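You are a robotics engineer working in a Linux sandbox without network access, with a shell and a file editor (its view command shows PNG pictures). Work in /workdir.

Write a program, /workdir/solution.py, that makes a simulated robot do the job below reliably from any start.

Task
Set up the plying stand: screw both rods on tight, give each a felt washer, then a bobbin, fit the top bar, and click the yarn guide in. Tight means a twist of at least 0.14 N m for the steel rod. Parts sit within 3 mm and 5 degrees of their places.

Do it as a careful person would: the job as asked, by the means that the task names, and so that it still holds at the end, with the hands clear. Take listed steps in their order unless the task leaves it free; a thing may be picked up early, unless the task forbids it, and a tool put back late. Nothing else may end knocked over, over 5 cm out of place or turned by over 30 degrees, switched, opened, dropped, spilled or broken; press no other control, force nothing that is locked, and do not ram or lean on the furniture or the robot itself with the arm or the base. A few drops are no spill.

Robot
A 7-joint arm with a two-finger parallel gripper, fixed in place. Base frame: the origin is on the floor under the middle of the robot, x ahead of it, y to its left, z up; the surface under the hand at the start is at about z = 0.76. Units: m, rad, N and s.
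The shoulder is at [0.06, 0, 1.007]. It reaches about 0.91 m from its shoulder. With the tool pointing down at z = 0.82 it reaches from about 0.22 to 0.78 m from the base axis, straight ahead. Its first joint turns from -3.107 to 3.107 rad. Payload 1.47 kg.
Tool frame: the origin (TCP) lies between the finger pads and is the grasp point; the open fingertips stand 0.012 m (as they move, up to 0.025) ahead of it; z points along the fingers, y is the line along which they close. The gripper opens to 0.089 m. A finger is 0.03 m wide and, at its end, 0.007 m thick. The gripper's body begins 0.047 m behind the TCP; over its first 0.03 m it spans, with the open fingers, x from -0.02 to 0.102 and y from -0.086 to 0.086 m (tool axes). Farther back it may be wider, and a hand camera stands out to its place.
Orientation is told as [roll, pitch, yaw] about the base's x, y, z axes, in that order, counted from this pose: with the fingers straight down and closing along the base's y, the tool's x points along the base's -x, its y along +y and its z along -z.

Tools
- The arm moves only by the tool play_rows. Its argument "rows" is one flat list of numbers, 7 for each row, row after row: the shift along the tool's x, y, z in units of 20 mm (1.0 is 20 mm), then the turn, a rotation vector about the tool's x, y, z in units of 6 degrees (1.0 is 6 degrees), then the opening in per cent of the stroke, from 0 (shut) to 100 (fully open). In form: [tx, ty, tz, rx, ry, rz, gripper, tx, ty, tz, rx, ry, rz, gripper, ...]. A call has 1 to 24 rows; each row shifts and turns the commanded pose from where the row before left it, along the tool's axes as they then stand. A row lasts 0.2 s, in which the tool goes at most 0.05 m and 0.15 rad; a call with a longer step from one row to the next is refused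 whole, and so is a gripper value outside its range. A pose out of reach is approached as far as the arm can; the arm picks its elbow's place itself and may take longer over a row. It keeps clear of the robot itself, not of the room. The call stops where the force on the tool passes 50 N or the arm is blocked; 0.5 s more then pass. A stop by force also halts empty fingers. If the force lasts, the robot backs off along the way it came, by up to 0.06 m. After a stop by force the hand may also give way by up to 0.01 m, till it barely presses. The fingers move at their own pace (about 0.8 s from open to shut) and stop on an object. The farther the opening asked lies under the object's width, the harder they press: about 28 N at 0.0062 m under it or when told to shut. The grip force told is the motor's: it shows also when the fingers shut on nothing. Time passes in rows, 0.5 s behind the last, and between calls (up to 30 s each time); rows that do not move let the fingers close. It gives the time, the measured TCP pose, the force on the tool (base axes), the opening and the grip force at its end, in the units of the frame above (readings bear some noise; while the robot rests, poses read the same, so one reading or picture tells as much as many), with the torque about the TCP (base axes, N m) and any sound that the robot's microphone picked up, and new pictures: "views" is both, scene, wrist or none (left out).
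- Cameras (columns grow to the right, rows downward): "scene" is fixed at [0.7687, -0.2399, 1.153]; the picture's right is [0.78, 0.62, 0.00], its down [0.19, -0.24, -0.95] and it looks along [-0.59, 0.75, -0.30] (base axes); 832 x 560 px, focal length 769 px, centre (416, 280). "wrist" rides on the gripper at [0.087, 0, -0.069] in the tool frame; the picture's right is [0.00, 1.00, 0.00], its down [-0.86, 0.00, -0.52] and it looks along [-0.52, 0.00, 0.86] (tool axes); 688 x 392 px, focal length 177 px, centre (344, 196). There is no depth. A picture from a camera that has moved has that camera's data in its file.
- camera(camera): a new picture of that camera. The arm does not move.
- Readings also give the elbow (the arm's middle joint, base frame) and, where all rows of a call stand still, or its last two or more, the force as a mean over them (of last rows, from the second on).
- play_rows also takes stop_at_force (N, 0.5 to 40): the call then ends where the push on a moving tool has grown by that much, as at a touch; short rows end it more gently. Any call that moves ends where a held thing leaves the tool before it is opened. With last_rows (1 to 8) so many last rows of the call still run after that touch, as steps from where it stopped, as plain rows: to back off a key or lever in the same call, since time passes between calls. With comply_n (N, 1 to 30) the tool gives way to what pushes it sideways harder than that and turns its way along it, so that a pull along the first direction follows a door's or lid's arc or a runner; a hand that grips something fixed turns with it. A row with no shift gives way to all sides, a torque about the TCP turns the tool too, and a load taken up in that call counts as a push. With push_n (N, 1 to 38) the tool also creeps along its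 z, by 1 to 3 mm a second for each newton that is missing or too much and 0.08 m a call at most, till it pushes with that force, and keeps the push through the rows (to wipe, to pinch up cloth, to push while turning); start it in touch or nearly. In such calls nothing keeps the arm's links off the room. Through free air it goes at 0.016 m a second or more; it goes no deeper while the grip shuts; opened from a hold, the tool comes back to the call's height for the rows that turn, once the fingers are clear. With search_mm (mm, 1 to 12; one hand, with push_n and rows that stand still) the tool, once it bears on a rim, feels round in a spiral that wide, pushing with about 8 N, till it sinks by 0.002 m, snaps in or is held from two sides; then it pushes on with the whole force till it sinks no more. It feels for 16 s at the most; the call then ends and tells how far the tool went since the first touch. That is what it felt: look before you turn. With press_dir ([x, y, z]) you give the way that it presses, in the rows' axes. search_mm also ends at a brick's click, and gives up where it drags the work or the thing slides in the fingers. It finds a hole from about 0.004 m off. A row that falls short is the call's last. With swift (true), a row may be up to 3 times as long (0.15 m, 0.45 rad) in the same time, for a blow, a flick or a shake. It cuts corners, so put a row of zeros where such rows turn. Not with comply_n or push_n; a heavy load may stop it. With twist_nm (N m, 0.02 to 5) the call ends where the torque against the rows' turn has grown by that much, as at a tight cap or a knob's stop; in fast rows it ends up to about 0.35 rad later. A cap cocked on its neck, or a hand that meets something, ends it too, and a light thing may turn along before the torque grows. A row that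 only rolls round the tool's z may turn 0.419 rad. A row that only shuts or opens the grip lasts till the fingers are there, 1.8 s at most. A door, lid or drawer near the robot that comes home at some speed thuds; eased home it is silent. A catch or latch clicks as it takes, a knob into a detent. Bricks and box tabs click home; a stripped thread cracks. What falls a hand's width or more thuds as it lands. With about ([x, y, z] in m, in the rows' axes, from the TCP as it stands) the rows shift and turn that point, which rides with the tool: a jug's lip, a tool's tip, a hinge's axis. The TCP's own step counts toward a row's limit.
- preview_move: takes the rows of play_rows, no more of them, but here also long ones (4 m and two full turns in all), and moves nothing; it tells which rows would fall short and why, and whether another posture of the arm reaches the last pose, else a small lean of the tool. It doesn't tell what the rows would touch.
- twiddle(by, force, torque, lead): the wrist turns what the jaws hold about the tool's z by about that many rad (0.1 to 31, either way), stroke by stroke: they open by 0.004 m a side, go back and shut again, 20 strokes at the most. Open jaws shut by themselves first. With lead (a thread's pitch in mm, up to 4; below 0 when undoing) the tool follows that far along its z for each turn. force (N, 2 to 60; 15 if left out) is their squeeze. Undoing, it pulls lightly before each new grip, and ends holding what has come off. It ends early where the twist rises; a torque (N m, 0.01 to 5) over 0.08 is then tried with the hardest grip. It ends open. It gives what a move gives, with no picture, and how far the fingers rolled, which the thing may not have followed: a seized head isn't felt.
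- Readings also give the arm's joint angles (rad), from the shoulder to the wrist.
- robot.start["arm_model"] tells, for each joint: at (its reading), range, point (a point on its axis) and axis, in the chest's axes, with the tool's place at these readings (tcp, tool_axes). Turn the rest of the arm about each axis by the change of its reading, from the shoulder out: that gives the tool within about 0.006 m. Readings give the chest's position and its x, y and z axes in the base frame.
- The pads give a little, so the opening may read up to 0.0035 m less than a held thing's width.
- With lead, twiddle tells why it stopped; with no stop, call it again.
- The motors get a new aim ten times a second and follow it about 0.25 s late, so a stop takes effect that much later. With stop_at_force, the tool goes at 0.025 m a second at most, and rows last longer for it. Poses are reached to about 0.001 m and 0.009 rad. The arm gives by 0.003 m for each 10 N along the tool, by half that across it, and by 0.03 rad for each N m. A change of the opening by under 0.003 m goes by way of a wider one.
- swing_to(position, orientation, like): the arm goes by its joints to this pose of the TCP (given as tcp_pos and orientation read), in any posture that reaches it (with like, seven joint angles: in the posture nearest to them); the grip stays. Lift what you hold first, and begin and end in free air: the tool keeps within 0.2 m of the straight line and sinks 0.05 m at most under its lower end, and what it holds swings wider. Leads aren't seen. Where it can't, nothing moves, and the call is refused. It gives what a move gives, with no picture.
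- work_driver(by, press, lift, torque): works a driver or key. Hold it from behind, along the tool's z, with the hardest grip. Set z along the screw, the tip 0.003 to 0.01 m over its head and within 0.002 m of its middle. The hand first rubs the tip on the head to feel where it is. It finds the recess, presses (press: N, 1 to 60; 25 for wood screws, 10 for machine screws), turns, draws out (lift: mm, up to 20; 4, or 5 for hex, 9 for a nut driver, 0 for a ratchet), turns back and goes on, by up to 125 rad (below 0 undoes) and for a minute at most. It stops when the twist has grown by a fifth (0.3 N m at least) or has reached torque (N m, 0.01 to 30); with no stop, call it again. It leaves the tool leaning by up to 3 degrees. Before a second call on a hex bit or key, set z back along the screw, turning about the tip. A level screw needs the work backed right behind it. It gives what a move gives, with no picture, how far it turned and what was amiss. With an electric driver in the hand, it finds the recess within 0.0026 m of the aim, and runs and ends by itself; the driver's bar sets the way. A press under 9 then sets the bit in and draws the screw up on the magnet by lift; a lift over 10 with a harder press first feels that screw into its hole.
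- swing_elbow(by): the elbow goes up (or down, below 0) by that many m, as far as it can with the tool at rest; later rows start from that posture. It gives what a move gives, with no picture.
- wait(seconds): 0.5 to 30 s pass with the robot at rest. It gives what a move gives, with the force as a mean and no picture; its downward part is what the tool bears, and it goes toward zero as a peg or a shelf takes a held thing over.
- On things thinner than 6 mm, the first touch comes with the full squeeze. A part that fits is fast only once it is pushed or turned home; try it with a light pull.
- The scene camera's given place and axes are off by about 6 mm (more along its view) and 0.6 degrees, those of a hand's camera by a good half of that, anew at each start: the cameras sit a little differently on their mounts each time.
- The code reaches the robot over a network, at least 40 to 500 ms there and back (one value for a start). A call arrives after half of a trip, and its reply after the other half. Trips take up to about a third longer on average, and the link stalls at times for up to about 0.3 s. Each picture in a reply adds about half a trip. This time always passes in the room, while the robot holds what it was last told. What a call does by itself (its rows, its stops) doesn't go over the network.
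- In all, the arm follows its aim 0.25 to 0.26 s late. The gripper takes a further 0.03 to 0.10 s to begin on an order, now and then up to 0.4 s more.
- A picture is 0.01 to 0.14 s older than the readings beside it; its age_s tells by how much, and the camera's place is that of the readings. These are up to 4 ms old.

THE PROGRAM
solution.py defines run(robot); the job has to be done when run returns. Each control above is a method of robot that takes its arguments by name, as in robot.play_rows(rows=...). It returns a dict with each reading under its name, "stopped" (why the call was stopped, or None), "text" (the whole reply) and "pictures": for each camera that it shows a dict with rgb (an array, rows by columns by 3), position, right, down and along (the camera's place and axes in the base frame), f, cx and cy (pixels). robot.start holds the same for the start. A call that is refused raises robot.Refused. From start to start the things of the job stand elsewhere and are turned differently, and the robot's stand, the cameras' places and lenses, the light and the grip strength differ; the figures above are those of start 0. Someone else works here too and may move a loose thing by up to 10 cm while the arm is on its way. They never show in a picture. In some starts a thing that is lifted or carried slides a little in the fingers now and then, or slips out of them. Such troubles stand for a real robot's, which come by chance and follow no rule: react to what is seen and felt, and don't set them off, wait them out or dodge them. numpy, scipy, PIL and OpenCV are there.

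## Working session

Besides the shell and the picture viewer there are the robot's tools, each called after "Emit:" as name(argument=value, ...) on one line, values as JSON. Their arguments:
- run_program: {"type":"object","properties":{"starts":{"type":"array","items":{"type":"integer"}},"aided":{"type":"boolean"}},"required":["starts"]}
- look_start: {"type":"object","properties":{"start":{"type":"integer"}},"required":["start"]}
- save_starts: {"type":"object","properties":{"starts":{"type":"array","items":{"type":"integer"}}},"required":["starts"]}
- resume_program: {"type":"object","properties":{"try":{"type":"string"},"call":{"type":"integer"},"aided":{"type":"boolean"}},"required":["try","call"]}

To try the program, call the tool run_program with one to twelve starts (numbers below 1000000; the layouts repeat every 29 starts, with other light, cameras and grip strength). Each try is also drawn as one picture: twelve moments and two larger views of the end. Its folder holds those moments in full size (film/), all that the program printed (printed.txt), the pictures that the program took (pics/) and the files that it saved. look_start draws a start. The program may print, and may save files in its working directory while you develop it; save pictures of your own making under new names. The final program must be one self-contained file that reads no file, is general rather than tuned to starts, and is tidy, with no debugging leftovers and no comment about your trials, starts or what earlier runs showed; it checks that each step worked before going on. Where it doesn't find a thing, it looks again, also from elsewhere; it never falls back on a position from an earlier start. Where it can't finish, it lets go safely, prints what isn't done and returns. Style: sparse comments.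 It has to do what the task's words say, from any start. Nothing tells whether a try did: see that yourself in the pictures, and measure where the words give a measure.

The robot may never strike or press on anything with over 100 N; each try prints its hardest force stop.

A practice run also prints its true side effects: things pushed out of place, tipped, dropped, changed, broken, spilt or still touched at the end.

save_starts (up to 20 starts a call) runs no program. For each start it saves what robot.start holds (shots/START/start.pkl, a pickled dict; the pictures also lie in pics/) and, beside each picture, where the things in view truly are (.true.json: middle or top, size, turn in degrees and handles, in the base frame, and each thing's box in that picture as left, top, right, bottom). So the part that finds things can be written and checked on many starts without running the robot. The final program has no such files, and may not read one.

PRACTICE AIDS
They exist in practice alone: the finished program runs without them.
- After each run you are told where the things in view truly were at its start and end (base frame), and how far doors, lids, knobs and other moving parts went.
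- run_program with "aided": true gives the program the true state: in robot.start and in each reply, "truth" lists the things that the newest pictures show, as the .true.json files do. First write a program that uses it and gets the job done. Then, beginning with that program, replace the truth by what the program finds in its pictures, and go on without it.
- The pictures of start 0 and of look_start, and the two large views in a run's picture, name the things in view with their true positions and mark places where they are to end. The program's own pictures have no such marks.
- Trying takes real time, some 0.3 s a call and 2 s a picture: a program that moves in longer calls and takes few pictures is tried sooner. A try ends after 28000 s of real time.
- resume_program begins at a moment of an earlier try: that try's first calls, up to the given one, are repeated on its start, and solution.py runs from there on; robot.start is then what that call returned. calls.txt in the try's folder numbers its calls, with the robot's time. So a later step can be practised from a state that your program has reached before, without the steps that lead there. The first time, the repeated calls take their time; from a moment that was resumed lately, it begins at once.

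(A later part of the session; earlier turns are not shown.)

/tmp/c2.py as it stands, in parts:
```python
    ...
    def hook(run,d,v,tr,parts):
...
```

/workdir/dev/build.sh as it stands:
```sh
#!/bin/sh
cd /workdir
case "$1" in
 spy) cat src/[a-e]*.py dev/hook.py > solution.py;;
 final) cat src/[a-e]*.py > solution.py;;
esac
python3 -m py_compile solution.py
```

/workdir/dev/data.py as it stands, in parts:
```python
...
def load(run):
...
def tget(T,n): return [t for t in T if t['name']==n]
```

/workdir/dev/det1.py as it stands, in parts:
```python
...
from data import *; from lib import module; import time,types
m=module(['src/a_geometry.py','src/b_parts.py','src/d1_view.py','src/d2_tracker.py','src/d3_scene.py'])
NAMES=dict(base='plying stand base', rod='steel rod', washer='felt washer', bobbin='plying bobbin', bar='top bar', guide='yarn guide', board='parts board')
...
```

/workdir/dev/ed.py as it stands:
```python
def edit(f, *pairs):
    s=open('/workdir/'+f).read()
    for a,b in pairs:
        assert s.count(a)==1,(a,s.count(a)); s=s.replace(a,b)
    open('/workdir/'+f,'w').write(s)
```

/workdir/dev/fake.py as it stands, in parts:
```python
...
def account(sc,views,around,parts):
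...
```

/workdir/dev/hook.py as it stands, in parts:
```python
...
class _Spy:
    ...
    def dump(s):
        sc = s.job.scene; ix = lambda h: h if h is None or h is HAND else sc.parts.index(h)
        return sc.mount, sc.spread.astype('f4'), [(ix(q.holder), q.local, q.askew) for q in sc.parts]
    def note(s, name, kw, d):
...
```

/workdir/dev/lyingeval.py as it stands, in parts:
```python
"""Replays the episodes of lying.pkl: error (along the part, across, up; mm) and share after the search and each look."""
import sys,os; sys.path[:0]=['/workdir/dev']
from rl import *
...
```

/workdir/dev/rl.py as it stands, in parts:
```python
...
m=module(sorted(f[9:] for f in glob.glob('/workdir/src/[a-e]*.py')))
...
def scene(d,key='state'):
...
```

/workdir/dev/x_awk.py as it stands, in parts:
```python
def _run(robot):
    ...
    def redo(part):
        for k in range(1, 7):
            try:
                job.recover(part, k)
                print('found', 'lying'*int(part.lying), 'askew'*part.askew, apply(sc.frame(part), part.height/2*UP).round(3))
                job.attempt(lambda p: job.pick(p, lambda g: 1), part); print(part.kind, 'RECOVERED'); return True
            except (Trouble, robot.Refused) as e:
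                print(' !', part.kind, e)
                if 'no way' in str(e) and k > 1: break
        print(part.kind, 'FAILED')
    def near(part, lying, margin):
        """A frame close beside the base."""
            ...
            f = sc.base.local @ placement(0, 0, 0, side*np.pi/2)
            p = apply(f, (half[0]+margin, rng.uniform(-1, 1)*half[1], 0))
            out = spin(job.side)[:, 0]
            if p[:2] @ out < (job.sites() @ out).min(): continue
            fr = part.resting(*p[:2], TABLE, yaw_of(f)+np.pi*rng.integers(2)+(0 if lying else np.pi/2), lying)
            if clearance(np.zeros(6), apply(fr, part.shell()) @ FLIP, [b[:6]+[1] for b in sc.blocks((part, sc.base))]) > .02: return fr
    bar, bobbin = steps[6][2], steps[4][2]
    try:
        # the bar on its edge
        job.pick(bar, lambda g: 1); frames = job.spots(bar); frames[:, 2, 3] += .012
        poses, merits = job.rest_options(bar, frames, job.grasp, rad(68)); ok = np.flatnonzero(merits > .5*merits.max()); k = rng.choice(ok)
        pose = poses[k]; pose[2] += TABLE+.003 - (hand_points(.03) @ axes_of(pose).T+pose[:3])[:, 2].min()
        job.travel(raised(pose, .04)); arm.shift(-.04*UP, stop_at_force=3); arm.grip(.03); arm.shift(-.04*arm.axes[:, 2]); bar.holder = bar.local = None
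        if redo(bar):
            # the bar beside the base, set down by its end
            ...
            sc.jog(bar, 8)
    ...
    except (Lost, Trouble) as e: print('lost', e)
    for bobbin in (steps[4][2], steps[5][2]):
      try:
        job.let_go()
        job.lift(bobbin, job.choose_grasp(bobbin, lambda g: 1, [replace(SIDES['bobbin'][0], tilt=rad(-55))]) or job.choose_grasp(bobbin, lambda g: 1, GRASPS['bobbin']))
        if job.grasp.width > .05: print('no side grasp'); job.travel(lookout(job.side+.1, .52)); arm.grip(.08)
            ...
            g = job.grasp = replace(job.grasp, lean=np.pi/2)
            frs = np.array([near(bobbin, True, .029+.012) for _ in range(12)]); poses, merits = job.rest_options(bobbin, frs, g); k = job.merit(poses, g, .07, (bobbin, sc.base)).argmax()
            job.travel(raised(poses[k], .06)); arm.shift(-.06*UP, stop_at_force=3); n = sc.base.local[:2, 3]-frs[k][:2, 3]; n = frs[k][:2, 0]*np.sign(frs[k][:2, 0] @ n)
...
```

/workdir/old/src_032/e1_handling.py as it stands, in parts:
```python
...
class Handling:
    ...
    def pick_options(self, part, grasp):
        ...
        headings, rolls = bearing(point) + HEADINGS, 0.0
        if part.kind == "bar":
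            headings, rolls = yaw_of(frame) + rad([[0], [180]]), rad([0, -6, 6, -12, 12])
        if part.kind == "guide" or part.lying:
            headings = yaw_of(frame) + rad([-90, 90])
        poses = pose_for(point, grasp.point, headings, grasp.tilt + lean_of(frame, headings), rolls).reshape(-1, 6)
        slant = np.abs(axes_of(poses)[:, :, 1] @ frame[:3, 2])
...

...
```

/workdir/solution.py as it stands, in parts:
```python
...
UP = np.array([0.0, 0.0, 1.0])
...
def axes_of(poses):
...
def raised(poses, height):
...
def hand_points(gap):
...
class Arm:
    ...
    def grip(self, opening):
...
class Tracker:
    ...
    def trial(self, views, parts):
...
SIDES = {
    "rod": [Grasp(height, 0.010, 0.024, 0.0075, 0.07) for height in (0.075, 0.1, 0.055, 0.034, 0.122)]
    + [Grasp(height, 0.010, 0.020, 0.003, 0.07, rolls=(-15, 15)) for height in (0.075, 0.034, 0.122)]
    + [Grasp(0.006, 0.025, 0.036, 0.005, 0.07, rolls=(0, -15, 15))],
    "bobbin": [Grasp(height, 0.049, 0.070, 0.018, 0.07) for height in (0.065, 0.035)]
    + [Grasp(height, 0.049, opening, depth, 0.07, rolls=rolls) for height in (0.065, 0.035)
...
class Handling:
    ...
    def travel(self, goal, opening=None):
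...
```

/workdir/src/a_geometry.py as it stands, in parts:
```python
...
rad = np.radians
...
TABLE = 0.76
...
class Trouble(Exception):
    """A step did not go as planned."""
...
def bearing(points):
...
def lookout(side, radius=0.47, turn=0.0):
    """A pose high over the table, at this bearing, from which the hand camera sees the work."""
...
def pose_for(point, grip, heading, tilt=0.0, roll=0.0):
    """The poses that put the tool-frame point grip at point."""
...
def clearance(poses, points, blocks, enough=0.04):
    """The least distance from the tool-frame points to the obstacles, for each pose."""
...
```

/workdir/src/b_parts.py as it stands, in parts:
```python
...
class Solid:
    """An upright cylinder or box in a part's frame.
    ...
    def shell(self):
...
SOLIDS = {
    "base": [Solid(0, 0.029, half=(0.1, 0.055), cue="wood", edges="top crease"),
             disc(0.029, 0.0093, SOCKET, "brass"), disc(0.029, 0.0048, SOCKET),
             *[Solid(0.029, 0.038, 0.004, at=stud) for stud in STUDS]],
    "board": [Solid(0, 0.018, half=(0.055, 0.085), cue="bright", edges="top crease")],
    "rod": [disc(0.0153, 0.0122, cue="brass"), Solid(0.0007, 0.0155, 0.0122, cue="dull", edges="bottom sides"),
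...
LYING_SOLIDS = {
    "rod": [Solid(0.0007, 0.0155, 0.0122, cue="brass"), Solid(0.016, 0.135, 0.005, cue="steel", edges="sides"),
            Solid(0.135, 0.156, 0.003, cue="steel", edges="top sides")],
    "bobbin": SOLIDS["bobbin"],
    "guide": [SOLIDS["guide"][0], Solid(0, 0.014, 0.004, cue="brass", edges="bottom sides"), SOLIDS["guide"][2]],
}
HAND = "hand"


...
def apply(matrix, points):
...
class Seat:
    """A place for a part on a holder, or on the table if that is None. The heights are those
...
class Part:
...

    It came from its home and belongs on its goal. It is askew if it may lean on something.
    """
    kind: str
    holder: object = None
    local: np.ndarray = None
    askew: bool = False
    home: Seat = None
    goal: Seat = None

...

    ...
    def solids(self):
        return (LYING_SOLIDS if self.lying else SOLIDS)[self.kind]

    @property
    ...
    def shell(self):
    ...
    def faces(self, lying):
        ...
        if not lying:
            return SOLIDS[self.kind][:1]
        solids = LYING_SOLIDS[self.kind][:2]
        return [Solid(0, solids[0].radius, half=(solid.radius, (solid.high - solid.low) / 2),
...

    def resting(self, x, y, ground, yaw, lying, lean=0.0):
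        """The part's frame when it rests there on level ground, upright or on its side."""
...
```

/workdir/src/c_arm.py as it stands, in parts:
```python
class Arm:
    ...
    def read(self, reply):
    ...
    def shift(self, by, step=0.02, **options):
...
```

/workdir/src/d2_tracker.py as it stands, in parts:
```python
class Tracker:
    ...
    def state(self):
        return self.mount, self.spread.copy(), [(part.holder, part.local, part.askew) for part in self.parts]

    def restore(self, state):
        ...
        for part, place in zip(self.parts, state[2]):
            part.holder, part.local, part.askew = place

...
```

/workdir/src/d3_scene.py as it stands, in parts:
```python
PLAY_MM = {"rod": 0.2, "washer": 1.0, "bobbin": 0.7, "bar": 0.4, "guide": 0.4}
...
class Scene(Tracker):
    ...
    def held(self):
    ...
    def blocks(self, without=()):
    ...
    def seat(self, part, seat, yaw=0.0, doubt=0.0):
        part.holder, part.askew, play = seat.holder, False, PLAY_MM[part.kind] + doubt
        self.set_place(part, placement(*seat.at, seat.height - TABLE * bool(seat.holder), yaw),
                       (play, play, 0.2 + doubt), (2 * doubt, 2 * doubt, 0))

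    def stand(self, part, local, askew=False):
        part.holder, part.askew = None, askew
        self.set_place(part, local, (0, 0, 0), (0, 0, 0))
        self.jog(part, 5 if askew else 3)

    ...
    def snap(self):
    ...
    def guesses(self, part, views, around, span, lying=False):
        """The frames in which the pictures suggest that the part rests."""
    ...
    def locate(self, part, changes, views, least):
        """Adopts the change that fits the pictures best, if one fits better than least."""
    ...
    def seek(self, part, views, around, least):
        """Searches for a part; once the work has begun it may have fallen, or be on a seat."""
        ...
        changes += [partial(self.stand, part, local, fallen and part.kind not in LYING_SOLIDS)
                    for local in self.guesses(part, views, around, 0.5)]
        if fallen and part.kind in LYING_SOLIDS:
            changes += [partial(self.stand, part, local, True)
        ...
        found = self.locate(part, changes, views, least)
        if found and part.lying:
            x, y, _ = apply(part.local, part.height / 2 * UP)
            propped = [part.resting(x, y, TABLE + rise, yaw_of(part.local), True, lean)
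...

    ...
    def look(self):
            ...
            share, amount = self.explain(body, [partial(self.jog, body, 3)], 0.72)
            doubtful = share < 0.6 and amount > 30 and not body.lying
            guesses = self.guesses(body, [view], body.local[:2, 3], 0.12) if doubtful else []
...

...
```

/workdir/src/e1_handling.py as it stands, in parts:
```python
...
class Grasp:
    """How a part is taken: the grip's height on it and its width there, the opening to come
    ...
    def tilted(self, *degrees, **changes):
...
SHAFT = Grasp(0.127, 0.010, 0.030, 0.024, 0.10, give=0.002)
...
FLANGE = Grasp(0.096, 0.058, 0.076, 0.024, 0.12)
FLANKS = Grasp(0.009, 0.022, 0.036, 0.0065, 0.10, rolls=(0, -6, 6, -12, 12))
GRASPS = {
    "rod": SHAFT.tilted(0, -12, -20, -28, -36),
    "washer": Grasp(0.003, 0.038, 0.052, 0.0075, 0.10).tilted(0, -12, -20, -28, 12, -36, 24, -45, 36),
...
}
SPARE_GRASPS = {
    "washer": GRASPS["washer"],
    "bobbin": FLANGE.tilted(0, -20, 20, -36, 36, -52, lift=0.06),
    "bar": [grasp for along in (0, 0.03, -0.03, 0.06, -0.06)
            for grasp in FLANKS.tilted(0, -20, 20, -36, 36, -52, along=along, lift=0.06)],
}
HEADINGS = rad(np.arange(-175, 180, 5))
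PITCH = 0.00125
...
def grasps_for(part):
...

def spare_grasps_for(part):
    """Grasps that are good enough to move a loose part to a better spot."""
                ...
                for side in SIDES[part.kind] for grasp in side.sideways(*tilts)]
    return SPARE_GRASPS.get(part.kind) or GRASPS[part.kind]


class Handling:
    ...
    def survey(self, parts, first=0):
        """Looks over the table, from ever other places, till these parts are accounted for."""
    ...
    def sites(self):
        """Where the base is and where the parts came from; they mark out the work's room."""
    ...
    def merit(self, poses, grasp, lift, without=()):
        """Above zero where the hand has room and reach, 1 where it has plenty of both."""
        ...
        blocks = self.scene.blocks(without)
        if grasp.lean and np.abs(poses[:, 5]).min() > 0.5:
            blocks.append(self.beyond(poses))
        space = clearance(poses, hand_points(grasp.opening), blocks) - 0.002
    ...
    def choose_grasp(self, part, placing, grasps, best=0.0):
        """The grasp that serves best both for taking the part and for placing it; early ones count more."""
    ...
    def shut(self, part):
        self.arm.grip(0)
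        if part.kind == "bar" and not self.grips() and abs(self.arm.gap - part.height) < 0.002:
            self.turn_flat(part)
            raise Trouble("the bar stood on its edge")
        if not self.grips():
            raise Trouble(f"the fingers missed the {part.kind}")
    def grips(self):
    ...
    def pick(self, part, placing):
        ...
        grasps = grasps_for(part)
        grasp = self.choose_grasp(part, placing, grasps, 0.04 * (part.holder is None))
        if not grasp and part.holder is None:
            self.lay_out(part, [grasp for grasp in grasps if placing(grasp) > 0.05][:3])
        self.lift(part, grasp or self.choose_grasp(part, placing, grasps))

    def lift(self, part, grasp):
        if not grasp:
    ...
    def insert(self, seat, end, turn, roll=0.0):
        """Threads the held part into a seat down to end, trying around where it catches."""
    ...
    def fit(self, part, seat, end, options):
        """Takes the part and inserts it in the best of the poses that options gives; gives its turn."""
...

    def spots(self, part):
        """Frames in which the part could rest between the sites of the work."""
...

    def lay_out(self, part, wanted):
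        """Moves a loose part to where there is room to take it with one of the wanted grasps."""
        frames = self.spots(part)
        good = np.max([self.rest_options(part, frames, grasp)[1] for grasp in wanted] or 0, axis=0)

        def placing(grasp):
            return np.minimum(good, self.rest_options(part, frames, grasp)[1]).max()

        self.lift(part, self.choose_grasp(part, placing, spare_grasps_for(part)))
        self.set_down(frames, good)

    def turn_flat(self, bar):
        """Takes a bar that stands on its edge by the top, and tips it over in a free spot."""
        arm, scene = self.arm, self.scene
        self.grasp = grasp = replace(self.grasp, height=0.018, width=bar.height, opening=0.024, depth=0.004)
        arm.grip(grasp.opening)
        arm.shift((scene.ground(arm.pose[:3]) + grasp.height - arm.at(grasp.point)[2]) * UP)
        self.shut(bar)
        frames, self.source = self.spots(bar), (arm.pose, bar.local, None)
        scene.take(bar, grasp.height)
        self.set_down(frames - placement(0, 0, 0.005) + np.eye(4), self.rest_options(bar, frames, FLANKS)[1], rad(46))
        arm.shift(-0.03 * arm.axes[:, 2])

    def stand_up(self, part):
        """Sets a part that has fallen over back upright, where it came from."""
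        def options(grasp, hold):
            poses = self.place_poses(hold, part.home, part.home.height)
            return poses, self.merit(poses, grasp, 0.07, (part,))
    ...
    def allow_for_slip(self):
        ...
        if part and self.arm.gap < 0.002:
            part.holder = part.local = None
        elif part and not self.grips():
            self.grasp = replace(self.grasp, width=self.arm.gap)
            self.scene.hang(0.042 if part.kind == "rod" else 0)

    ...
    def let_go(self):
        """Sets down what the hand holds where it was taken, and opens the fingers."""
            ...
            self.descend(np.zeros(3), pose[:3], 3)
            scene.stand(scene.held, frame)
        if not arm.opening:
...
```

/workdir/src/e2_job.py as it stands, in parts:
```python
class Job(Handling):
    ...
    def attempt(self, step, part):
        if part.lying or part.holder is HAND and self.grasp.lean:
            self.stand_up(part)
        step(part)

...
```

```bash
cd /workdir && cat > /tmp/e.py <<'E'
import sys; sys.path.insert(0,'/workdir/dev')
from ed import edit
edit('src/b_parts.py',
('''HAND = "hand"
''','''EDGEWISE_BAR = [Solid(0, 0.022, half=(0.068, 0.007), cue="bright", edges="top crease")]
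HAND = "hand"
'''),
('''    It came from its home and belongs on its goal. It is askew if it may lean on something.
''','''    It came from its home and belongs on its goal. It is askew if it may lean on something.
    A bar that has fallen may stand edgewise.
'''),
('''    askew: bool = False
''','''    askew: bool = False
    edgewise: bool = False
'''),
('''        return (LYING_SOLIDS if self.lying else SOLIDS)[self.kind]
''','''        return EDGEWISE_BAR if self.edgewise else (LYING_SOLIDS if self.lying else SOLIDS)[self.kind]
'''),
('''            return SOLIDS[self.kind][:1]
''','''            return EDGEWISE_BAR if self.edgewise else SOLIDS[self.kind][:1]
'''))
edit('src/d2_tracker.py',
('''        return self.mount, self.spread.copy(), [(part.holder, part.local, part.askew) for part in self.parts]
''','''        places = [(part.holder, part.local, part.askew, part.edgewise) for part in self.parts]
        return self.mount, self.spread.copy(), places
'''),
('part.holder, part.local, part.askew = place','part.holder, part.local, part.askew, part.edgewise = place'))
edit('src/d3_scene.py',
('''        part.holder, part.askew, play = seat.holder, False, PLAY_MM[part.kind] + doubt
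''','''        part.holder, part.askew, part.edgewise, play = seat.holder, False, False, PLAY_MM[part.kind] + doubt
'''),
('''    def stand(self, part, local, askew=False):
        part.holder, part.askew = None, askew
''','''    def stand(self, part, local, askew=False, edgewise=False):
        part.holder, part.askew, part.edgewise = None, askew, edgewise
'''),
('''                    for local in self.guesses(part, views, around, 0.5)]
        if fallen and part.kind in''','''                    for local in self.guesses(replace(part, edgewise=False), views, around, 0.5)]
        if fallen and part.kind == "bar":
            changes += [partial(self.stand, part, local, edgewise=True)
                        for local in self.guesses(replace(part, edgewise=True), views, around, 0.5)]
        if fallen and part.kind in'''),
('amount > 30 and not body.lying','amount > 30 and not body.lying and not body.edgewise'))
s=open('/workdir/src/e1_handling.py').read()
a=s.index('    def spots(self'); b=s.index('    def stand_up(self')
s=s[:a]+'''    def lay_out(self, part, wanted):
        """Moves a loose part to where there is room to take it with one of the wanted grasps.

        A bar that stands edgewise is tipped over there.
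        """
        middles = [(a + b) / 2 for a, b in combinations_with_replacement(self.sites(), 2)]
        frames = np.array([part.resting(*spot, TABLE, yaw, part.lying) for yaw in HEADINGS[::6]
                           for spot in 0.04 * np.unique(np.round(np.divide(middles, 0.04)), axis=0)])
        x, y = frames[:, :2, 2 if part.lying else 0].T
        tip = rad(46) * part.edgewise

        def options(grasp, roll=0.0, limit=1.0):
            poses = pose_for((frames @ (0, 0, grasp.height, 1))[:, :3], grasp.point,
                             np.arctan2(y, x) + np.pi * (grasp.lean < 0), grasp.tilt + grasp.lean, roll)
            space = clearance(poses, apply(grasp.hold, part.shell()), self.scene.blocks((part,)))
            return poses, np.minimum(self.merit(poses, grasp, grasp.lift, (part,)), space / 0.02 - 0.5).clip(max=limit)

        good = np.max([options(grasp)[1] for grasp in wanted] or 0, axis=0)
        self.lift(part, self.choose_grasp(part, lambda grasp: options(grasp, tip, good)[1].max(), spare_grasps(part)))
        poses, merits = options(self.grasp, tip, good)
        self.source = poses[merits.argmax()], frames[merits.argmax()], None
        self.let_go()
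        if tip:
            self.arm.shift(-0.03 * self.arm.axes[:, 2])
            self.survey([part])

'''+s[b:]
open('/workdir/src/e1_handling.py','w').write(s)
edit('src/e1_handling.py',
('''        if part.kind == "bar" and not self.grips() and abs(self.arm.gap - part.height) < 0.002:
            self.turn_flat(part)
            raise Trouble("the bar stood on its edge")
''',''),
('''def spare_grasps_for(part):''','def spare_grasps(part):'),
('''    return SPARE_GRASPS.get(part.kind) or GRASPS[part.kind]
''','''    if part.kind == "bar":
        return [grasp for along in (0, 0.03, -0.03, 0.06, -0.06)
                for grasp in (EDGE if part.edgewise else FLANKS).tilted(0, -20, 20, -36, 36, -52, along=along)]
    return FLANGE.tilted(0, -20, 20, -36, 36, -52, lift=0.07) if part.kind == "bobbin" else []
'''),
('''SPARE_GRASPS = {
    "washer": GRASPS["washer"],
    "bobbin": FLANGE.tilted(0, -20, 20, -36, 36, -52, lift=0.06),
    "bar": [grasp for along in (0, 0.03, -0.03, 0.06, -0.06)
            for grasp in FLANKS.tilted(0, -20, 20, -36, 36, -52, along=along, lift=0.06)],
}
''',''),
('''GRASPS = {
    "rod": SHAFT''','''EDGE = Grasp(0.018, 0.014, 0.025, 0.004, 0.07, rolls=(0, -10, 10))
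GRASPS = {
    "rod": SHAFT'''),
('else []\n','else grasps_for(part)\n'),
('along=along)]','along=along, lift=0.07)]'),
('''        grasp = self.choose_grasp(part, placing, grasps, 0.04 * (part.holder is None))
        if not grasp and part.holder is None:
            self.lay_out(part, [grasp for grasp in grasps if placing(grasp) > 0.05][:3])
        self.lift(part, grasp or self.choose_grasp(part, placing, grasps))
''','''        grasp = self.choose_grasp(part, placing, grasps, 0.04 * (part.holder is None))
        if not grasp and part.holder is None:
            self.lay_out(part, [grasp for grasp in grasps if placing(grasp) > 0.05][:3])
            grasp = self.choose_grasp(part, placing, grasps)
        self.lift(part, grasp)
'''),
('''        if grasp.lean and np.abs(poses[:, 5]).min() > 0.5:
''','''        roll, tilt = np.abs(poses[:, 4:]).min(0)
        if roll > 0.5 or grasp.lean and tilt > 0.5:
'''))
edit('src/e2_job.py',
('''        if part.lying or part.holder is HAND and self.grasp.lean:
            self.stand_up(part)
''','''        if part.edgewise:
            self.let_go()
            self.lay_out(part, [FLANKS])
        if part.lying or part.holder is HAND and self.grasp.lean:
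            self.stand_up(part)
'''))
E
python3 /tmp/e.py; awk 'length>120' src/*.py; cat dev/rl.py; cat dev/lyingeval.py
```

```text
                for grasp in (EDGE if part.edgewise else FLANKS).tilted(0, -20, 20, -36, 36, -52, along=along, lift=0.07)]
"""Re-runs single looks from their logged state."""
import sys; sys.path[:0]=['/workdir/dev']
from data import *; from lib import module; import time,types
m=module(sorted(f[9:] for f in glob.glob('/workdir/src/[a-e]*.py')))
NAMES=dict(base='plying stand base', rod='steel rod', washer='felt washer', bobbin='plying bobbin', bar='top bar', guide='yarn guide', board='parts board')
def tool(d):
    T=np.eye(4); T[:3,:3]=m.axes_of(d['pose']); T[:3,3]=d['pose'][:3]; return T
def scene(d,key='state'):
    arm=types.SimpleNamespace(tool=tool(d),gap=d['gap'],pose=d['pose']); rob=types.SimpleNamespace(camera=lambda camera:dict(pictures=dict(wrist=d['picture'])))
    sc=m.Scene(rob,arm); mount,sp,pl=d[key]
    sc.restore((mount,sp.astype(float),[(m.HAND if h=='hand' else None if h is None else sc.parts[h],l,bool(a and a[0])) for h,l,*a in pl])); return sc
def err(sc,p,d):
    c=m.apply(sc.frame(p),(0,0,dict(base=.019,board=.015).get(p.kind,p.height/2))); ts=tget(d.get('truth',[]),NAMES[p.kind])
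    return (1000*min((c-t['centre'] for t in ts),key=np.linalg.norm)).round(1) if ts else None
def overlay(v,tr,parts,P,half,k):
    u=v.project(np.array(P)); u=np.round(u); im=cv2.getRectSubPix(np.ascontiguousarray(v.image[...,:3]).clip(0,255).astype(np.uint8),(2*half+1,2*half+1),(float(u[0]),float(u[1])))
    im=cv2.resize(im[:,:,::-1],None,fx=k,fy=k,interpolation=cv2.INTER_CUBIC)
    for mk in tr.marks(v,parts):
        for q in mk[2]: cv2.circle(im,tuple(np.round((q-u+half+.5)*k-.5).astype(int).tolist()),1,(0,255,0),-1)
    return im
"""Replays the episodes of lying.pkl: error (along the part, across, up; mm) and share after the search and each look."""
import sys,os; sys.path[:0]=['/workdir/dev']
from rl import *
exec(os.environ.get('PATCH',''))
E=pickle.load(open('/workdir/dev/lying.pkl','rb')); k,n=map(int,sys.argv[1:3]); only=sys.argv[3:]
def e3(sc,p,ds):
    F=sc.frame(p); c=m.apply(F,(0,0,p.height/2)); T=sum((tget(d['truth'],NAMES[p.kind]) for d in ds),[])
    if not T: return 'no truth'
    t=min(T,key=lambda t:np.linalg.norm(c-t['centre'])); e=1000*(c-t['centre']); a=F[:2,2]/(np.linalg.norm(F[:2,2])+1e-9)
    return '[%3.0f %3.0f %3.0f t%+3.0f]'%(e[:2]@a,e[:2]@(-a[1],a[0]),e[2],np.degrees(np.arccos(F[2,2]))-t.get('tilt',0))
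j=0
for i,e in enumerate(E):
    for d in e['views']+e['looks']: d['picture']['rgb']=cv2.imdecode(d['picture']['png'],1)
    sc=scene(e['views'][0]); p=sc.parts[e['k']]
    if only and p.kind not in only and str(i) not in only: continue
    j+=1
    if j%n!=k: continue
    views=[scene(d).snap() for d in e['views']]
    for q in sc.parts[2:5]: q.home=m.Seat(None,(0,0),.76,.76)
    p.holder=p.local=None
    ok=sc.seek(p,views,m.lookout(m.bearing(e['views'][1]['pose']),.55),m.SEEN)
    out='%2d %s %s '%(i,e['run'][-3:],p.kind)
    if not ok or not p.lying: print(out,'not found',flush=True); continue
    out+='%s %.2f %s'%('A' if p.askew else '-',sc.trial(views,[p])[0],e3(sc,p,e['views']))
    for d in e['looks']:
        s=scene(d); sc.arm,sc.robot=s.arm,s.robot
        try: sc.look()
        except m.Trouble as t: out+=' '+str(t)
        out+=' | %.2f %s'%(sc.trial([sc.view],[p])[0],e3(sc,p,[d]))
    print(out,flush=True)
```

```bash
cd /workdir && cat > /tmp/e.py <<'E'
import sys; sys.path.insert(0,'/workdir/dev')
from ed import edit
edit('src/e1_handling.py',
('''        return [grasp for along in (0, 0.03, -0.03, 0.06, -0.06)
                for grasp in (EDGE if part.edgewise else FLANKS).tilted(0, -20, 20, -36, 36, -52, along=along, lift=0.07)]
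''','''        plain = EDGE if part.edgewise else FLANKS
        return [grasp for along in (0, 0.03, -0.03, 0.06, -0.06)
                for grasp in plain.tilted(0, -20, 20, -36, 36, -52, along=along, lift=0.07)]
'''),
('''            self.survey([part])

''','''            part.holder = part.local = None
            self.survey([part])

'''),
('scene.stand(scene.held, frame)','scene.stand(scene.held, frame, edgewise=scene.held.edgewise)'))
edit('dev/rl.py',("bool(a and a[0])) for","bool(a and a[0]),len(a)>1 and a[1]) for"))
edit('dev/hook.py',("q.local, q.askew) for","q.local, q.askew, q.edgewise) for"))
E
python3 /tmp/e.py; cat > dev/bareval.py <<'E'
"""Seeks the bar afresh in logged surveys: flat or edgewise, the two best shares, and the error."""
import sys,os; sys.path[:0]=['/workdir/dev']
from rl import *
exec(os.environ.get('PATCH',''))
k,n=map(int,sys.argv[1:3]); j=0
for run in sorted(sum([glob.glob(f'/workdir/runs/{p}*') for p in sys.argv[3:]],[])):
    L=pickle.load(open(run+'/log.pkl','rb')); P=[d for d in L if 'picture' in d and 'state' in d and 'survey' in d['stack']]; seen=0
    for a in range(0,len(P)-2,3):
        ds=P[a:a+3]; T=sum((tget(d.get('truth') or [],'top bar') for d in ds),[])
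        if not T or T[0]['centre'][2]>.81: continue
        edge=abs(T[0]['centre'][2]-.771)<.002
        seen+=not edge
        if not edge and seen>1 and not os.environ.get('ALL'): continue
        j+=1
        if j%n!=k: continue
        for d in ds: d['picture']['rgb']=cv2.imdecode(d['picture']['png'],1)
        sc=scene(ds[0]); views=[scene(d).snap() for d in ds]; around=m.lookout(m.bearing(ds[1]['pose']),.55); p=sc.parts[4]
        if a==0: sc.account(views,around,sc.parts[:4])
        p.home=m.Seat(None,(0,0),.76,.76); p.holder=p.local=None
        sh={}; fit=sc.fit_all
        def f2(v,ps):
            r=fit(v,ps); sh[p.edgewise]=max(sh.get(p.edgewise,0),r[0]*r[1]/(r[1]+10)); return r
        sc.fit_all=f2; ok=sc.seek(p,views,around,m.SEEN)
        e=(1000*(m.apply(p.local,p.height/2*m.UP)-T[0]['centre'])).round(1) if ok else None
        print(run[14:],ds[0]['n'],'EDGE' if edge else 'flat','->','EDGE' if p.edgewise else 'flat','WRONG'*(edge!=p.edgewise),'flat %.2f edge %.2f'%(sh.get(False,0),sh.get(True,0)),'askew'*p.askew,e,flush=True)
E
export OMP_NUM_THREADS=1; (python3 dev/bareval.py 0 2 033 034 026 028 031 > /tmp/a.txt 2>&1 & python3 dev/bareval.py 1 2 033 034 026 028 031 > /tmp/b.txt 2>&1; wait); sort /tmp/a.txt /tmp/b.txt
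```

```text
026_start200 2 flat -> flat  flat 0.85 edge 0.49  [-1.1 -0.6  0. ]
026_start201 2 flat -> flat  flat 0.90 edge 0.87  [-0.8  2.   0. ]
026_start202 2 flat -> flat  flat 0.87 edge 0.67  [-0.8  0.9  0. ]
026_start203 2 flat -> flat  flat 0.83 edge 0.60  [ 0.1 -2.3  0. ]
026_start204 2 flat -> flat  flat 0.87 edge 0.68  [0.6 0.5 0. ]
026_start205 2 flat -> flat  flat 0.85 edge 0.82  [-0.5 -0.4  0. ]
026_start206 2 flat -> flat  flat 0.84 edge 0.79  [3.4 3.3 0. ]
026_start207 2 flat -> flat  flat 0.84 edge 0.79  [-4.6 -0.9  0. ]
026_start208 2 flat -> flat  flat 0.89 edge 0.85  [-0.4 -0.1  0. ]
026_start209 2 flat -> flat  flat 0.91 edge 0.87  [-2.  -0.8  0. ]
026_start210 2 flat -> flat  flat 0.85 edge 0.77  [ 1.9 -0.   0. ]
026_start211 2 flat -> flat  flat 0.88 edge 0.53  [-1.8 -1.7  0. ]
028_start175 2 flat -> flat  flat 0.82 edge 0.46  [ 2.4 -1.6  0. ]
028_start203 2 flat -> flat  flat 0.82 edge 0.60 askew [ 2.5 -0.8  2.5]
028_start206 2 flat -> flat  flat 0.84 edge 0.79  [2.2 3.2 0. ]
028_start211 2 flat -> flat  flat 0.88 edge 0.52  [-1.4 -1.   0. ]
028_start26 2 flat -> flat  flat 0.82 edge 0.58  [-1.5  0.5  0. ]
028_start38 2 flat -> flat  flat 0.88 edge 0.54  [-0.6  1.   0. ]
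031_start0 2 flat -> flat  flat 0.87 edge 0.51  [-2.4 -0.7  0. ]
031_start1 2 flat -> flat  flat 0.89 edge 0.84  [0.1 0.4 0. ]
031_start2 2 flat -> flat  flat 0.81 edge 0.51  [-0.3 -2.7  0. ]
031_start4 2 flat -> flat  flat 0.83 edge 0.78  [1.3 3.8 0. ]
031_start5 2 flat -> flat  flat 0.88 edge 0.76  [-1.2 -1.2  0. ]
031_start7 2 flat -> flat  flat 0.81 edge 0.51  [-0.5 -0.9  0. ]
031_start8 2 flat -> flat  flat 0.89 edge 0.67  [ 3.  -0.4  0. ]
031_start9 2 flat -> flat  flat 0.87 edge 0.52  [-1.7 -2.4  0. ]
033_start214 2 flat -> flat  flat 0.90 edge 0.81  [ 0.  -0.1  0. ]
033_start215 2 flat -> flat  flat 0.88 edge 0.83  [-0.6  1.5  0. ]
033_start215 301 EDGE -> EDGE  flat 0.53 edge 0.85  [ 0.5 -0.   0. ]
033_start215 320 EDGE -> EDGE  flat 0.49 edge 0.82  [ 0.1 -0.3  0. ]
033_start215 340 EDGE -> EDGE  flat 0.49 edge 0.82  [0.1 0.  0. ]
033_start215 359 EDGE -> EDGE  flat 0.54 edge 0.84  [ 0.9 -1.   0. ]
033_start215 378 EDGE -> EDGE  flat 0.53 edge 0.81  [ 0.7 -0.4  0. ]
033_start215 384 EDGE -> EDGE  flat 0.58 edge 0.85  [ 0.7 -0.5  0. ]
033_start215 403 EDGE -> EDGE  flat 0.58 edge 0.84  [ 0.9 -0.8  0. ]
033_start215 420 EDGE -> EDGE  flat 0.49 edge 0.82  [ 0.3 -0.1  0. ]
033_start218 2 flat -> flat  flat 0.81 edge 0.42  [1.3 1.2 0. ]
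033_start220 2 flat -> flat  flat 0.86 edge 0.51  [-0.   2.7  0. ]
033_start223 2 flat -> flat  flat 0.89 edge 0.86  [-1.  -0.8  0. ]
034_start1 2 flat -> flat  flat 0.88 edge 0.84  [ 0.2 -0.2  0. ]
034_start1 29 EDGE -> EDGE  flat 0.59 edge 0.86  [-0.7 -0.9  0. ]
034_start17 2 flat -> flat  flat 0.88 edge 0.82  [1.2 0.6 0. ]
034_start19 2 flat -> flat  flat 0.76 edge 0.63  [-0.7 -3.4  0. ]
034_start8 105 EDGE -> EDGE  flat 0.69 edge 0.88  [ 0.8 -0.3  0. ]
034_start8 2 flat -> flat  flat 0.90 edge 0.84  [ 1.7 -2.7  0. ]
034_start8 30 EDGE -> EDGE  flat 0.69 edge 0.88  [ 0.4 -0.7  0. ]
034_start8 42 EDGE -> EDGE  flat 0.53 edge 0.84  [ 0.7 -0.1  0. ]
034_start8 48 EDGE -> EDGE  flat 0.62 edge 0.88  [ 0.4 -1.1  0. ]
034_start8 62 EDGE -> EDGE  flat 0.53 edge 0.84  [1.1 0.5 0. ]
034_start8 68 EDGE -> EDGE  flat 0.61 edge 0.88  [ 0.4 -0.9  0. ]
034_start8 80 EDGE -> EDGE  flat 0.61 edge 0.88  [ 0.6 -1.   0. ]
034_start8 93 EDGE -> EDGE  flat 0.61 edge 0.88  [ 0.2 -1.7  0. ]
```

```bash
cd /workdir && cat > /tmp/e.py <<'E'
import sys; sys.path.insert(0,'/workdir/dev')
from ed import edit
edit('src/d3_scene.py',
('''        if fallen and part.kind == "bar":
            changes += [partial(self.stand, part, local, edgewise=True)
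                        for local in self.guesses(replace(part, edgewise=True), views, around, 0.5)]
''',''),
('''        if found and part.lying:
''','''        if fallen and part.kind == "bar":
            changes = [partial(self.stand, part, local, edgewise=True)
                       for local in self.guesses(replace(part, edgewise=True), views, around, 0.5)]
            found |= self.locate(part, changes, views, self.trial(views, [part])[0] + 0.03 if found else least)
        if found and part.lying:
'''))
s=open('/workdir/dev/x_awk.py').read()
a=s.index("    try:\n        # the bar on its edge"); b=s.index("    for bobbin in (")
s=s[:a]+'''    def frames_for(part):
        middles = [(a + b) / 2 for a, b in combinations_with_replacement(job.sites(), 2)]
        return np.array([part.resting(*spot, TABLE, yaw, False) for yaw in HEADINGS[::6] for spot in middles])
    def rest_options(part, frames, grasp, roll=0.0, without=()):
        x, y = frames[:, :2, 2 if grasp.lean else 0].T
        poses = pose_for((frames @ (0, 0, grasp.height, 1))[:, :3], grasp.point, np.arctan2(y, x) + np.pi * (grasp.lean < 0), grasp.tilt + grasp.lean, roll)
        space = clearance(poses, apply(grasp.hold, part.shell()), sc.blocks((part, *without)))
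        return poses, np.minimum(job.merit(poses, grasp, grasp.lift, (part, *without)), space / 0.02 - 0.5)
    job.rest_options = rest_options
    for rep in range(2):
      try:
        job.let_go(); job.lift(bar, job.choose_grasp(bar, lambda g: 1, GRASPS['bar'])); frames = frames_for(bar); frames[:, 2, 3] += .025
        poses, merits = rest_options(bar, frames, job.grasp, rad(66)); k = rng.choice(np.argsort(-merits)[:6])
        pose = poses[k]; pose[2] += TABLE+.003 - (hand_points(.03) @ axes_of(pose).T+pose[:3])[:, 2].min()
        job.travel(raised(pose, .04)); arm.shift(-.04*UP, stop_at_force=3); arm.grip(.03); arm.shift(-.04*arm.axes[:, 2]); bar.holder = bar.local = None
        redo(bar)
      except (Lost, Trouble) as e: print('lost', e)
    try:
        job.let_go(); job.lift(bar, job.choose_grasp(bar, lambda g: 1, GRASPS['bar']))
        frs = np.array([near(bar, False, .011+.03) for _ in range(12)]); poses, merits = rest_options(bar, frs, job.grasp); k = merits.argmax(); fr = frs[k]
        job.source = poses[k], fr, None; job.let_go()
        towards = sc.base.local[:2, 3]-fr[:2, 3]; n = fr[:2, 1]*np.sign(fr[:2, 1] @ towards)
        arm.shift(.03*UP); arm.shift(np.r_[-.026*n, 0]); arm.grip(0.001); arm.shift(-.028*UP, stop_at_force=3); arm.shift(np.r_[.031*n, 0], stop_at_force=3); arm.shift(np.r_[-.004*n, 0]); arm.shift(.05*UP); arm.grip(.036)
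        bar.holder = bar.local = None
        redo(bar)
    except (Lost, Trouble) as e: print('lost', e)
'''+s[b:]
s=s.replace("[replace(SIDES['bobbin'][0], tilt=rad(-55))]","[replace(SIDES['bobbin'][0], height=.05, tilt=rad(t)) for t in (-62, -72)]").replace("print('found', ","print('found', 'edgewise'*part.edgewise, ").replace("poses, merits = job.rest_options(bobbin, frs, g); k = job.merit(poses, g, .07, (bobbin, sc.base)).argmax()","poses, merits = rest_options(bobbin, frs, g, 0., (sc.base,)); k = merits.argmax()").replace(".029+.012",".029+.014")
open('/workdir/dev/x_awk.py','w').write(s)
E
python3 /tmp/e.py; export OMP_NUM_THREADS=1; (python3 dev/bareval.py 0 2 033 034 > /tmp/a.txt 2>&1 & python3 dev/bareval.py 1 2 033 034 > /tmp/b.txt 2>&1; wait); sort /tmp/a.txt /tmp/b.txt | grep -c WRONG; sort /tmp/a.txt /tmp/b.txt | wc -l; dev/build.sh spy && cat dev/x_awk.py >> solution.py && python3 -m py_compile solution.py
```

```text
0
26
```

Emit:
run_program(starts=[2,8,17,19,22], aided=true)

```text
start 2: the program ran to its end; ended at 324 s after 134 calls; force stops 0; side effects: none; picture: runs/035_start2/film.png
truly, at the start (base frame, m): plying stand base middle [0.335, 0.431, 0.779], turned -32.0 degrees; felt washer middle [0.457, 0.31, 0.789], turned -50.0 degrees; plying bobbin middle [0.361, 0.656, 0.81], turned 22.0 degrees; felt washer middle [0.502, 0.258, 0.789], turned -50.0 degrees; plying bobbin middle [0.412, 0.574, 0.81], turned 135.0 degrees; top bar middle [0.159, 0.582, 0.767], turned 103.0 degrees; steel rod middle [0.506, 0.346, 0.856], turned -50.0 degrees; steel rod middle [0.545, 0.3, 0.856], turned -50.0 degrees; yarn guide middle [0.433, 0.245, 0.81], turned -50.0 degrees; parts board middle [0.479, 0.284, 0.775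], turned -50.0 degrees
truly, at the end (base frame, m): plying stand base middle [0.335, 0.431, 0.779], turned -32.0 degrees; felt washer middle [0.457, 0.31, 0.789], turned -50.0 degrees; plying bobbin middle [0.379, 0.543, 0.789], turned -147.0 degrees; felt washer middle [0.502, 0.258, 0.789], turned -50.0 degrees; plying bobbin middle [0.416, 0.576, 0.81], turned 133.0 degrees; top bar middle [0.125, 0.628, 0.771], turned 19.0 degrees; steel rod middle [0.506, 0.346, 0.856], turned -50.0 degrees; steel rod middle [0.545, 0.3, 0.856], turned -50.0 degrees; yarn guide middle [0.433, 0.245, 0.81], turned -50.0 degrees; parts board middle [0.479, 0.284, 0.775], turned -50.0 degrees; ball winder crank middle [0.657, 0.417, 0.823], turned to 0.0 degrees (shut 0.0, open 360.0)
truly, parts that move: ball winder crank turns from 0 (shut) to 360 (open) degrees: 0 at the start, 0 to 0 on the way, 0 at the end; ball winder chuck turns from 0 (shut) to 360 (open) degrees: 0 at the start, 0 to 0 on the way, 0 at the end; ball winder guide arm turns from 0 (shut) to 75 (open) degrees: 0 at the start, 0 to 0 on the way, 0 at the end
lift bar h 0.009 tilt 0 along 0.00 open 0.036 (0, -6, 6, -12, 12)
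found    [0.153 0.588 0.767]
lift bar h 0.009 tilt 0 along 0.00 open 0.036 (0, -6, 6, -12, 12)
bar RECOVERED
lift bar h 0.009 tilt 0 along 0.00 open 0.036 (0, -6, 6, -12, 12)
lost no free way for the hand
lost the bar has slipped
lift bobbin h 0.050 tilt -62 along 0.00 open 0.070 (0,)
found    [0.412 0.575 0.81 ]
lift bobbin h 0.096 tilt -12 along 0.00 open 0.076 (0,)
bobbin RECOVERED
lift bobbin h 0.096 tilt 0 along 0.00 open 0.076 (0,)
no side grasp
found  lying  [0.379 0.544 0.789]
LAY OUT
 ! bobbin no way to take the bobbin to its place
found  lying  [0.379 0.544 0.789]
LAY OUT
 ! bobbin no way to take the bobbin to its place
bobbin FAILED

start 8: the program ran to its end; ended at 575 s after 315 calls; force stops 0; side effects: none; picture: runs/035_start8/film.png
truly, at the start (base frame, m): plying stand base middle [0.349, 0.378, 0.779], turned -42.0 degrees; felt washer middle [0.48, 0.259, 0.789], turned -64.0 degrees; plying bobbin middle [0.243, 0.326, 0.81], turned 36.0 degrees; felt washer middle [0.51, 0.197, 0.789], turned -64.0 degrees; plying bobbin middle [0.402, 0.533, 0.81], turned -26.0 degrees; top bar middle [0.102, 0.548, 0.767], turned -166.0 degrees; steel rod middle [0.536, 0.282, 0.856], turned -64.0 degrees; steel rod middle [0.562, 0.228, 0.856], turned -64.0 degrees; yarn guide middle [0.441, 0.202, 0.81], turned -64.0 degrees
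truly, at the end (base frame, m): plying stand base middle [0.349, 0.378, 0.779], turned -41.0 degrees; felt washer middle [0.48, 0.259, 0.789], turned -64.0 degrees; plying bobbin middle [0.243, 0.326, 0.81], turned -127.0 degrees; felt washer middle [0.51, 0.197, 0.789], turned -64.0 degrees; plying bobbin middle [0.402, 0.533, 0.81], turned 52.0 degrees; top bar middle [0.12, 0.558, 0.767], turned 95.0 degrees; steel rod middle [0.536, 0.282, 0.856], turned -64.0 degrees; steel rod middle [0.562, 0.228, 0.856], turned -64.0 degrees; yarn guide middle [0.441, 0.202, 0.81], turned -64.0 degrees; parts board middle [0.495, 0.228, 0.775], turned -64.0 degrees; ball winder crank middle [0.657, 0.347, 0.823], turned to 0.0 degrees (shut 0.0, open 360.0)
truly, parts that move: ball winder crank turns from 0 (shut) to 360 (open) degrees: 0 at the start, 0 to 0 on the way, 0 at the end; ball winder chuck turns from 0 (shut) to 360 (open) degrees: 0 at the start, 0 to 0 on the way, 0 at the end; ball winder guide arm turns from 0 (shut) to 75 (open) degrees: 0 at the start, 0 to 0 on the way, 0 at the end
lift bar h 0.009 tilt 0 along 0.00 open 0.036 (0, -6, 6, -12, 12)
found    [0.119 0.536 0.767]
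lift bar h 0.009 tilt 0 along 0.00 open 0.036 (0, -6, 6, -12, 12)
bar RECOVERED
lift bar h 0.009 tilt 0 along 0.00 open 0.036 (0, -6, 6, -12, 12)
lost no free way for the hand
lift bar h 0.009 tilt 0 along 0.00 open 0.036 (0, -6, 6, -12, 12)
found    [0.296 0.489 0.767]
LAY OUT
lift bar h 0.009 tilt 0 along 0.03 open 0.036 (0, -6, 6, -12, 12)
lift bar h 0.009 tilt 0 along 0.00 open 0.036 (0, -6, 6, -12, 12)
bar RECOVERED
lift bobbin h 0.050 tilt -62 along 0.00 open 0.070 (0,)
found  lying  [0.234 0.458 0.789]
LAY OUT
lift bobbin h 0.065 tilt 0 along 0.00 open 0.089 (-30, 30)
lift bobbin h 0.065 tilt 22 along 0.00 open 0.070 (0,)
lift bobbin h 0.096 tilt -12 along 0.00 open 0.076 (0,)
bobbin RECOVERED
lift bobbin h 0.050 tilt -62 along 0.00 open 0.070 (0,)
found  lying  [0.234 0.445 0.789]
LAY OUT
lift bobbin h 0.065 tilt 0 along 0.00 open 0.089 (-30, 30)
lift bobbin h 0.065 tilt 22 along 0.00 open 0.070 (0,)
lift bobbin h 0.096 tilt 0 along 0.00 open 0.076 (0,)
bobbin RECOVERED

start 17: the program ran to its end; ended at 576 s after 283 calls; force stops 0; side effects: none; picture: runs/035_start17/film.png
truly, at the start (base frame, m): plying stand base middle [0.425, 0.34, 0.779], turned 31.0 degrees; felt washer middle [0.632, 0.217, 0.789], turned -32.0 degrees; plying bobbin middle [0.266, 0.457, 0.81], turned -69.0 degrees; felt washer middle [0.691, 0.18, 0.789], turned -32.0 degrees; plying bobbin middle [0.616, 0.323, 0.81], turned 141.0 degrees; top bar middle [0.543, 0.511, 0.767], turned -51.0 degrees; steel rod middle [0.668, 0.265, 0.856], turned -32.0 degrees; steel rod middle [0.719, 0.233, 0.856], turned -32.0 degrees; yarn guide middle [0.63, 0.147, 0.81], turned -32.0 degrees
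truly, at the end (base frame, m): plying stand base middle [0.425, 0.339, 0.779], turned 31.0 degrees; felt washer middle [0.635, 0.21, 0.789], turned -27.0 degrees; plying bobbin middle [0.264, 0.46, 0.81], turned 107.0 degrees; felt washer middle [0.696, 0.178, 0.789], turned -28.0 degrees; plying bobbin middle [0.618, 0.327, 0.81], turned 141.0 degrees; top bar middle [0.32, 0.527, 0.767], turned 85.0 degrees; steel rod middle [0.667, 0.26, 0.856], turned -28.0 degrees; steel rod middle [0.72, 0.233, 0.856], turned -27.0 degrees; yarn guide middle [0.638, 0.14, 0.81], turned -27.0 degrees; parts board middle [0.666, 0.193, 0.775], turned -27.0 degrees
truly, parts that move: ball winder crank turns from 0 (shut) to 360 (open) degrees: 0 at the start, 0 to 0 on the way, 0 at the end; ball winder chuck turns from 0 (shut) to 360 (open) degrees: 0 at the start, 0 to 0 on the way, 0 at the end; ball winder guide arm turns from 0 (shut) to 75 (open) degrees: 0 at the start, 0 to 0 on the way, 0 at the end
lift bar h 0.009 tilt -10 along 0.00 open 0.036 (0, -6, 6, -12, 12)
found   askew [0.578 0.298 0.78 ]
LAY OUT
lift bar h 0.009 tilt -52 along -0.03 open 0.036 (0, -6, 6, -12, 12)
lift bar h 0.009 tilt 0 along 0.00 open 0.036 (0, -6, 6, -12, 12)
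bar RECOVERED
lift bar h 0.009 tilt 0 along 0.00 open 0.036 (0, -6, 6, -12, 12)
found   askew [0.575 0.296 0.771]
LAY OUT
lift bar h 0.009 tilt 0 along 0.03 open 0.036 (0, -6, 6, -12, 12)
lift bar h 0.009 tilt 0 along 0.00 open 0.036 (0, -6, 6, -12, 12)
bar RECOVERED
lift bar h 0.009 tilt 0 along 0.00 open 0.036 (0, -6, 6, -12, 12)
found    [0.5   0.434 0.767]
LAY OUT
lift bar h 0.009 tilt 0 along 0.06 open 0.036 (0, -6, 6, -12, 12)
lift bar h 0.009 tilt 0 along 0.00 open 0.036 (0, -6, 6, -12, 12)
bar RECOVERED
lost the bar has slipped
lift bobbin h 0.050 tilt -62 along 0.00 open 0.070 (0,)
found  lying  [0.324 0.39  0.789]
LAY OUT
lift bobbin h 0.065 tilt 0 along 0.00 open 0.089 (-30, 30)
lift bobbin h 0.065 tilt 22 along 0.00 open 0.070 (0,)
lift bobbin h 0.096 tilt 0 along 0.00 open 0.076 (0,)
bobbin RECOVERED

start 19: the program ran to its end; ended at 62 s after 24 calls; force stops 0; side effects: none; picture: runs/035_start19/film.png
truly, at the start (base frame, m): plying stand base middle [0.454, 0.496, 0.779], turned 105.0 degrees; felt washer middle [0.544, 0.257, 0.789], turned -53.0 degrees; plying bobbin middle [0.359, 0.318, 0.81], turned -3.0 degrees; felt washer middle [0.585, 0.202, 0.789], turned -53.0 degrees; plying bobbin middle [0.254, 0.42, 0.81], turned 81.0 degrees; top bar middle [0.313, 0.642, 0.767], turned -39.0 degrees; steel rod middle [0.594, 0.289, 0.856], turned -53.0 degrees; steel rod middle [0.63, 0.241, 0.856], turned -53.0 degrees; yarn guide middle [0.516, 0.193, 0.81], turned -53.0 degrees
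truly, at the end (base frame, m): plying stand base middle [0.454, 0.496, 0.779], turned 105.0 degrees; felt washer middle [0.544, 0.257, 0.789], turned -53.0 degrees; plying bobbin middle [0.359, 0.318, 0.81], turned -3.0 degrees; felt washer middle [0.585, 0.202, 0.789], turned -53.0 degrees; plying bobbin middle [0.254, 0.42, 0.81], turned 81.0 degrees; top bar middle [0.273, 0.701, 0.767], turned -40.0 degrees; steel rod middle [0.594, 0.289, 0.856], turned -53.0 degrees; steel rod middle [0.63, 0.241, 0.856], turned -53.0 degrees; yarn guide middle [0.516, 0.193, 0.81], turned -53.0 degrees; ball winder core middle [0.474, 0.714, 0.807], turned -45.0 degrees; empty spool middle [0.417, 0.856, 0.811], turned -45.0 degrees; empty spool middle [0.375, 0.926, 0.811], turned -45.0 degrees; ball winder core middle [0.573, 0.7, 0.807], turned -45.0 degrees; full spool middle [0.516, 0.856, 0.811], turned -45.0 degrees
truly, parts that move: ball winder crank turns from 0 (shut) to 360 (open) degrees: 0 at the start, 0 to 0 on the way, 0 at the end
lift bar h 0.009 tilt 0 along 0.00 open 0.036 (0, -6, 6, -12, 12)
lost the bar has been moved
lift bar h 0.009 tilt -30 along 0.00 open 0.036 (0, -6, 6, -12, 12)
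lost the bar has slipped
Traceback (most recent call last):
  File "solution.py", line 1758, in run
    try: _run(spy)
         ~~~~^^^^^
  File "solution.py", line 1811, in _run
    job.let_go(); job.lift(bar, job.choose_grasp(bar, lambda g: 1, GRASPS['bar']))
                                ~~~~~~~~~~~~~~~~^^^^^^^^^^^^^^^^^^^^^^^^^^^^^^^^^
  File "solution.py", line 1205, in choose_grasp
    merit = weight * min(1, self.pick_options(part, grasp)[1].max())
                            ~~~~~~~~~~~~~~~~~^^^^^^^^^^^^^
  File "solution.py", line 1183, in pick_options
    frame = self.scene.frame(part)
  File "solution.py", line 592, in frame
    return self.frame(part.holder) @ part.local
           ~~~~~~~~~~~~~~~~~~~~~~~~^~~~~~~~~~~~
ValueError: matmul: Input operand 1 does not have enough dimensions (has 0, gufunc core with signature (n?,k),(k,m?)->(n?,m?) requires 1)

start 22: the program ran to its end; ended at 698 s after 356 calls; force stops 0; side effects: none; picture: runs/035_start22/film.png
truly, at the start (base frame, m): plying stand base middle [0.409, 0.435, 0.779], turned -136.0 degrees; felt washer middle [0.466, 0.309, 0.789], turned -61.0 degrees; plying bobbin middle [0.335, 0.559, 0.81], turned 149.0 degrees; felt washer middle [0.499, 0.249, 0.789], turned -61.0 degrees; plying bobbin middle [0.264, 0.329, 0.81], turned -22.0 degrees; top bar middle [0.155, 0.608, 0.767], turned 98.0 degrees; steel rod middle [0.521, 0.334, 0.856], turned -61.0 degrees; steel rod middle [0.55, 0.282, 0.856], turned -61.0 degrees; yarn guide middle [0.43, 0.25, 0.81], turned -61.0 degrees; parts board middle [0.483, 0.279, 0.775], turned -61.0 degrees
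truly, at the end (base frame, m): 
truly, parts that move: ball winder crank turns from 0 (shut) to 360 (open) degrees: 0 at the start, 0 to 0 on the way, 0 at the end; ball winder chuck turns from 0 (shut) to 360 (open) degrees: 0 at the start, 0 to 0 on the way, 0 at the end
lift bar h 0.009 tilt 0 along 0.00 open 0.036 (0, -6, 6, -12, 12)
found    [0.295 0.426 0.767]
LAY OUT
lift bar h 0.009 tilt 0 along 0.03 open 0.036 (0, -6, 6, -12, 12)
lift bar h 0.009 tilt 0 along 0.00 open 0.036 (0, -6, 6, -12, 12)
bar RECOVERED
lift bar h 0.009 tilt 0 along 0.00 open 0.036 (0, -6, 6, -12, 12)
lost the bar has been moved
lift bar h 0.009 tilt 0 along 0.00 open 0.036 (0, -6, 6, -12, 12)
found edgewise   [0.524 0.469 0.771]
LAY OUT
lift bar h 0.018 tilt -20 along 0.03 open 0.025 (0, -10, 10)
lift bar h 0.009 tilt 0 along 0.00 open 0.036 (0, -6, 6, -12, 12)
bar RECOVERED
lift bobbin h 0.050 tilt -62 along 0.00 open 0.070 (0,)
found  lying  [0.31  0.338 0.789]
LAY OUT
lift bobbin h 0.065 tilt 38 along 0.00 open 0.089 (-30, 30)
lift bobbin h 0.065 tilt -40 along 0.00 open 0.070 (0,)
lift bobbin h 0.096 tilt -12 along 0.00 open 0.076 (0,)
bobbin RECOVERED
lift bobbin h 0.050 tilt -62 along 0.00 open 0.070 (0,)
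found  lying  [0.273 0.42  0.789]
LAY OUT
lift bobbin h 0.035 tilt 0 along 0.00 open 0.089 (-30, 30)
 ! bobbin the bobbin has slipped
found  lying  [0.235 0.451 0.789]
LAY OUT
lift bobbin h 0.065 tilt 0 along 0.00 open 0.060 (0, -12, 12)
lift bobbin h 0.065 tilt 35 along 0.00 open 0.070 (0,)
lift bobbin h 0.096 tilt 0 along 0.00 open 0.076 (0,)
bobbin RECOVERED
```

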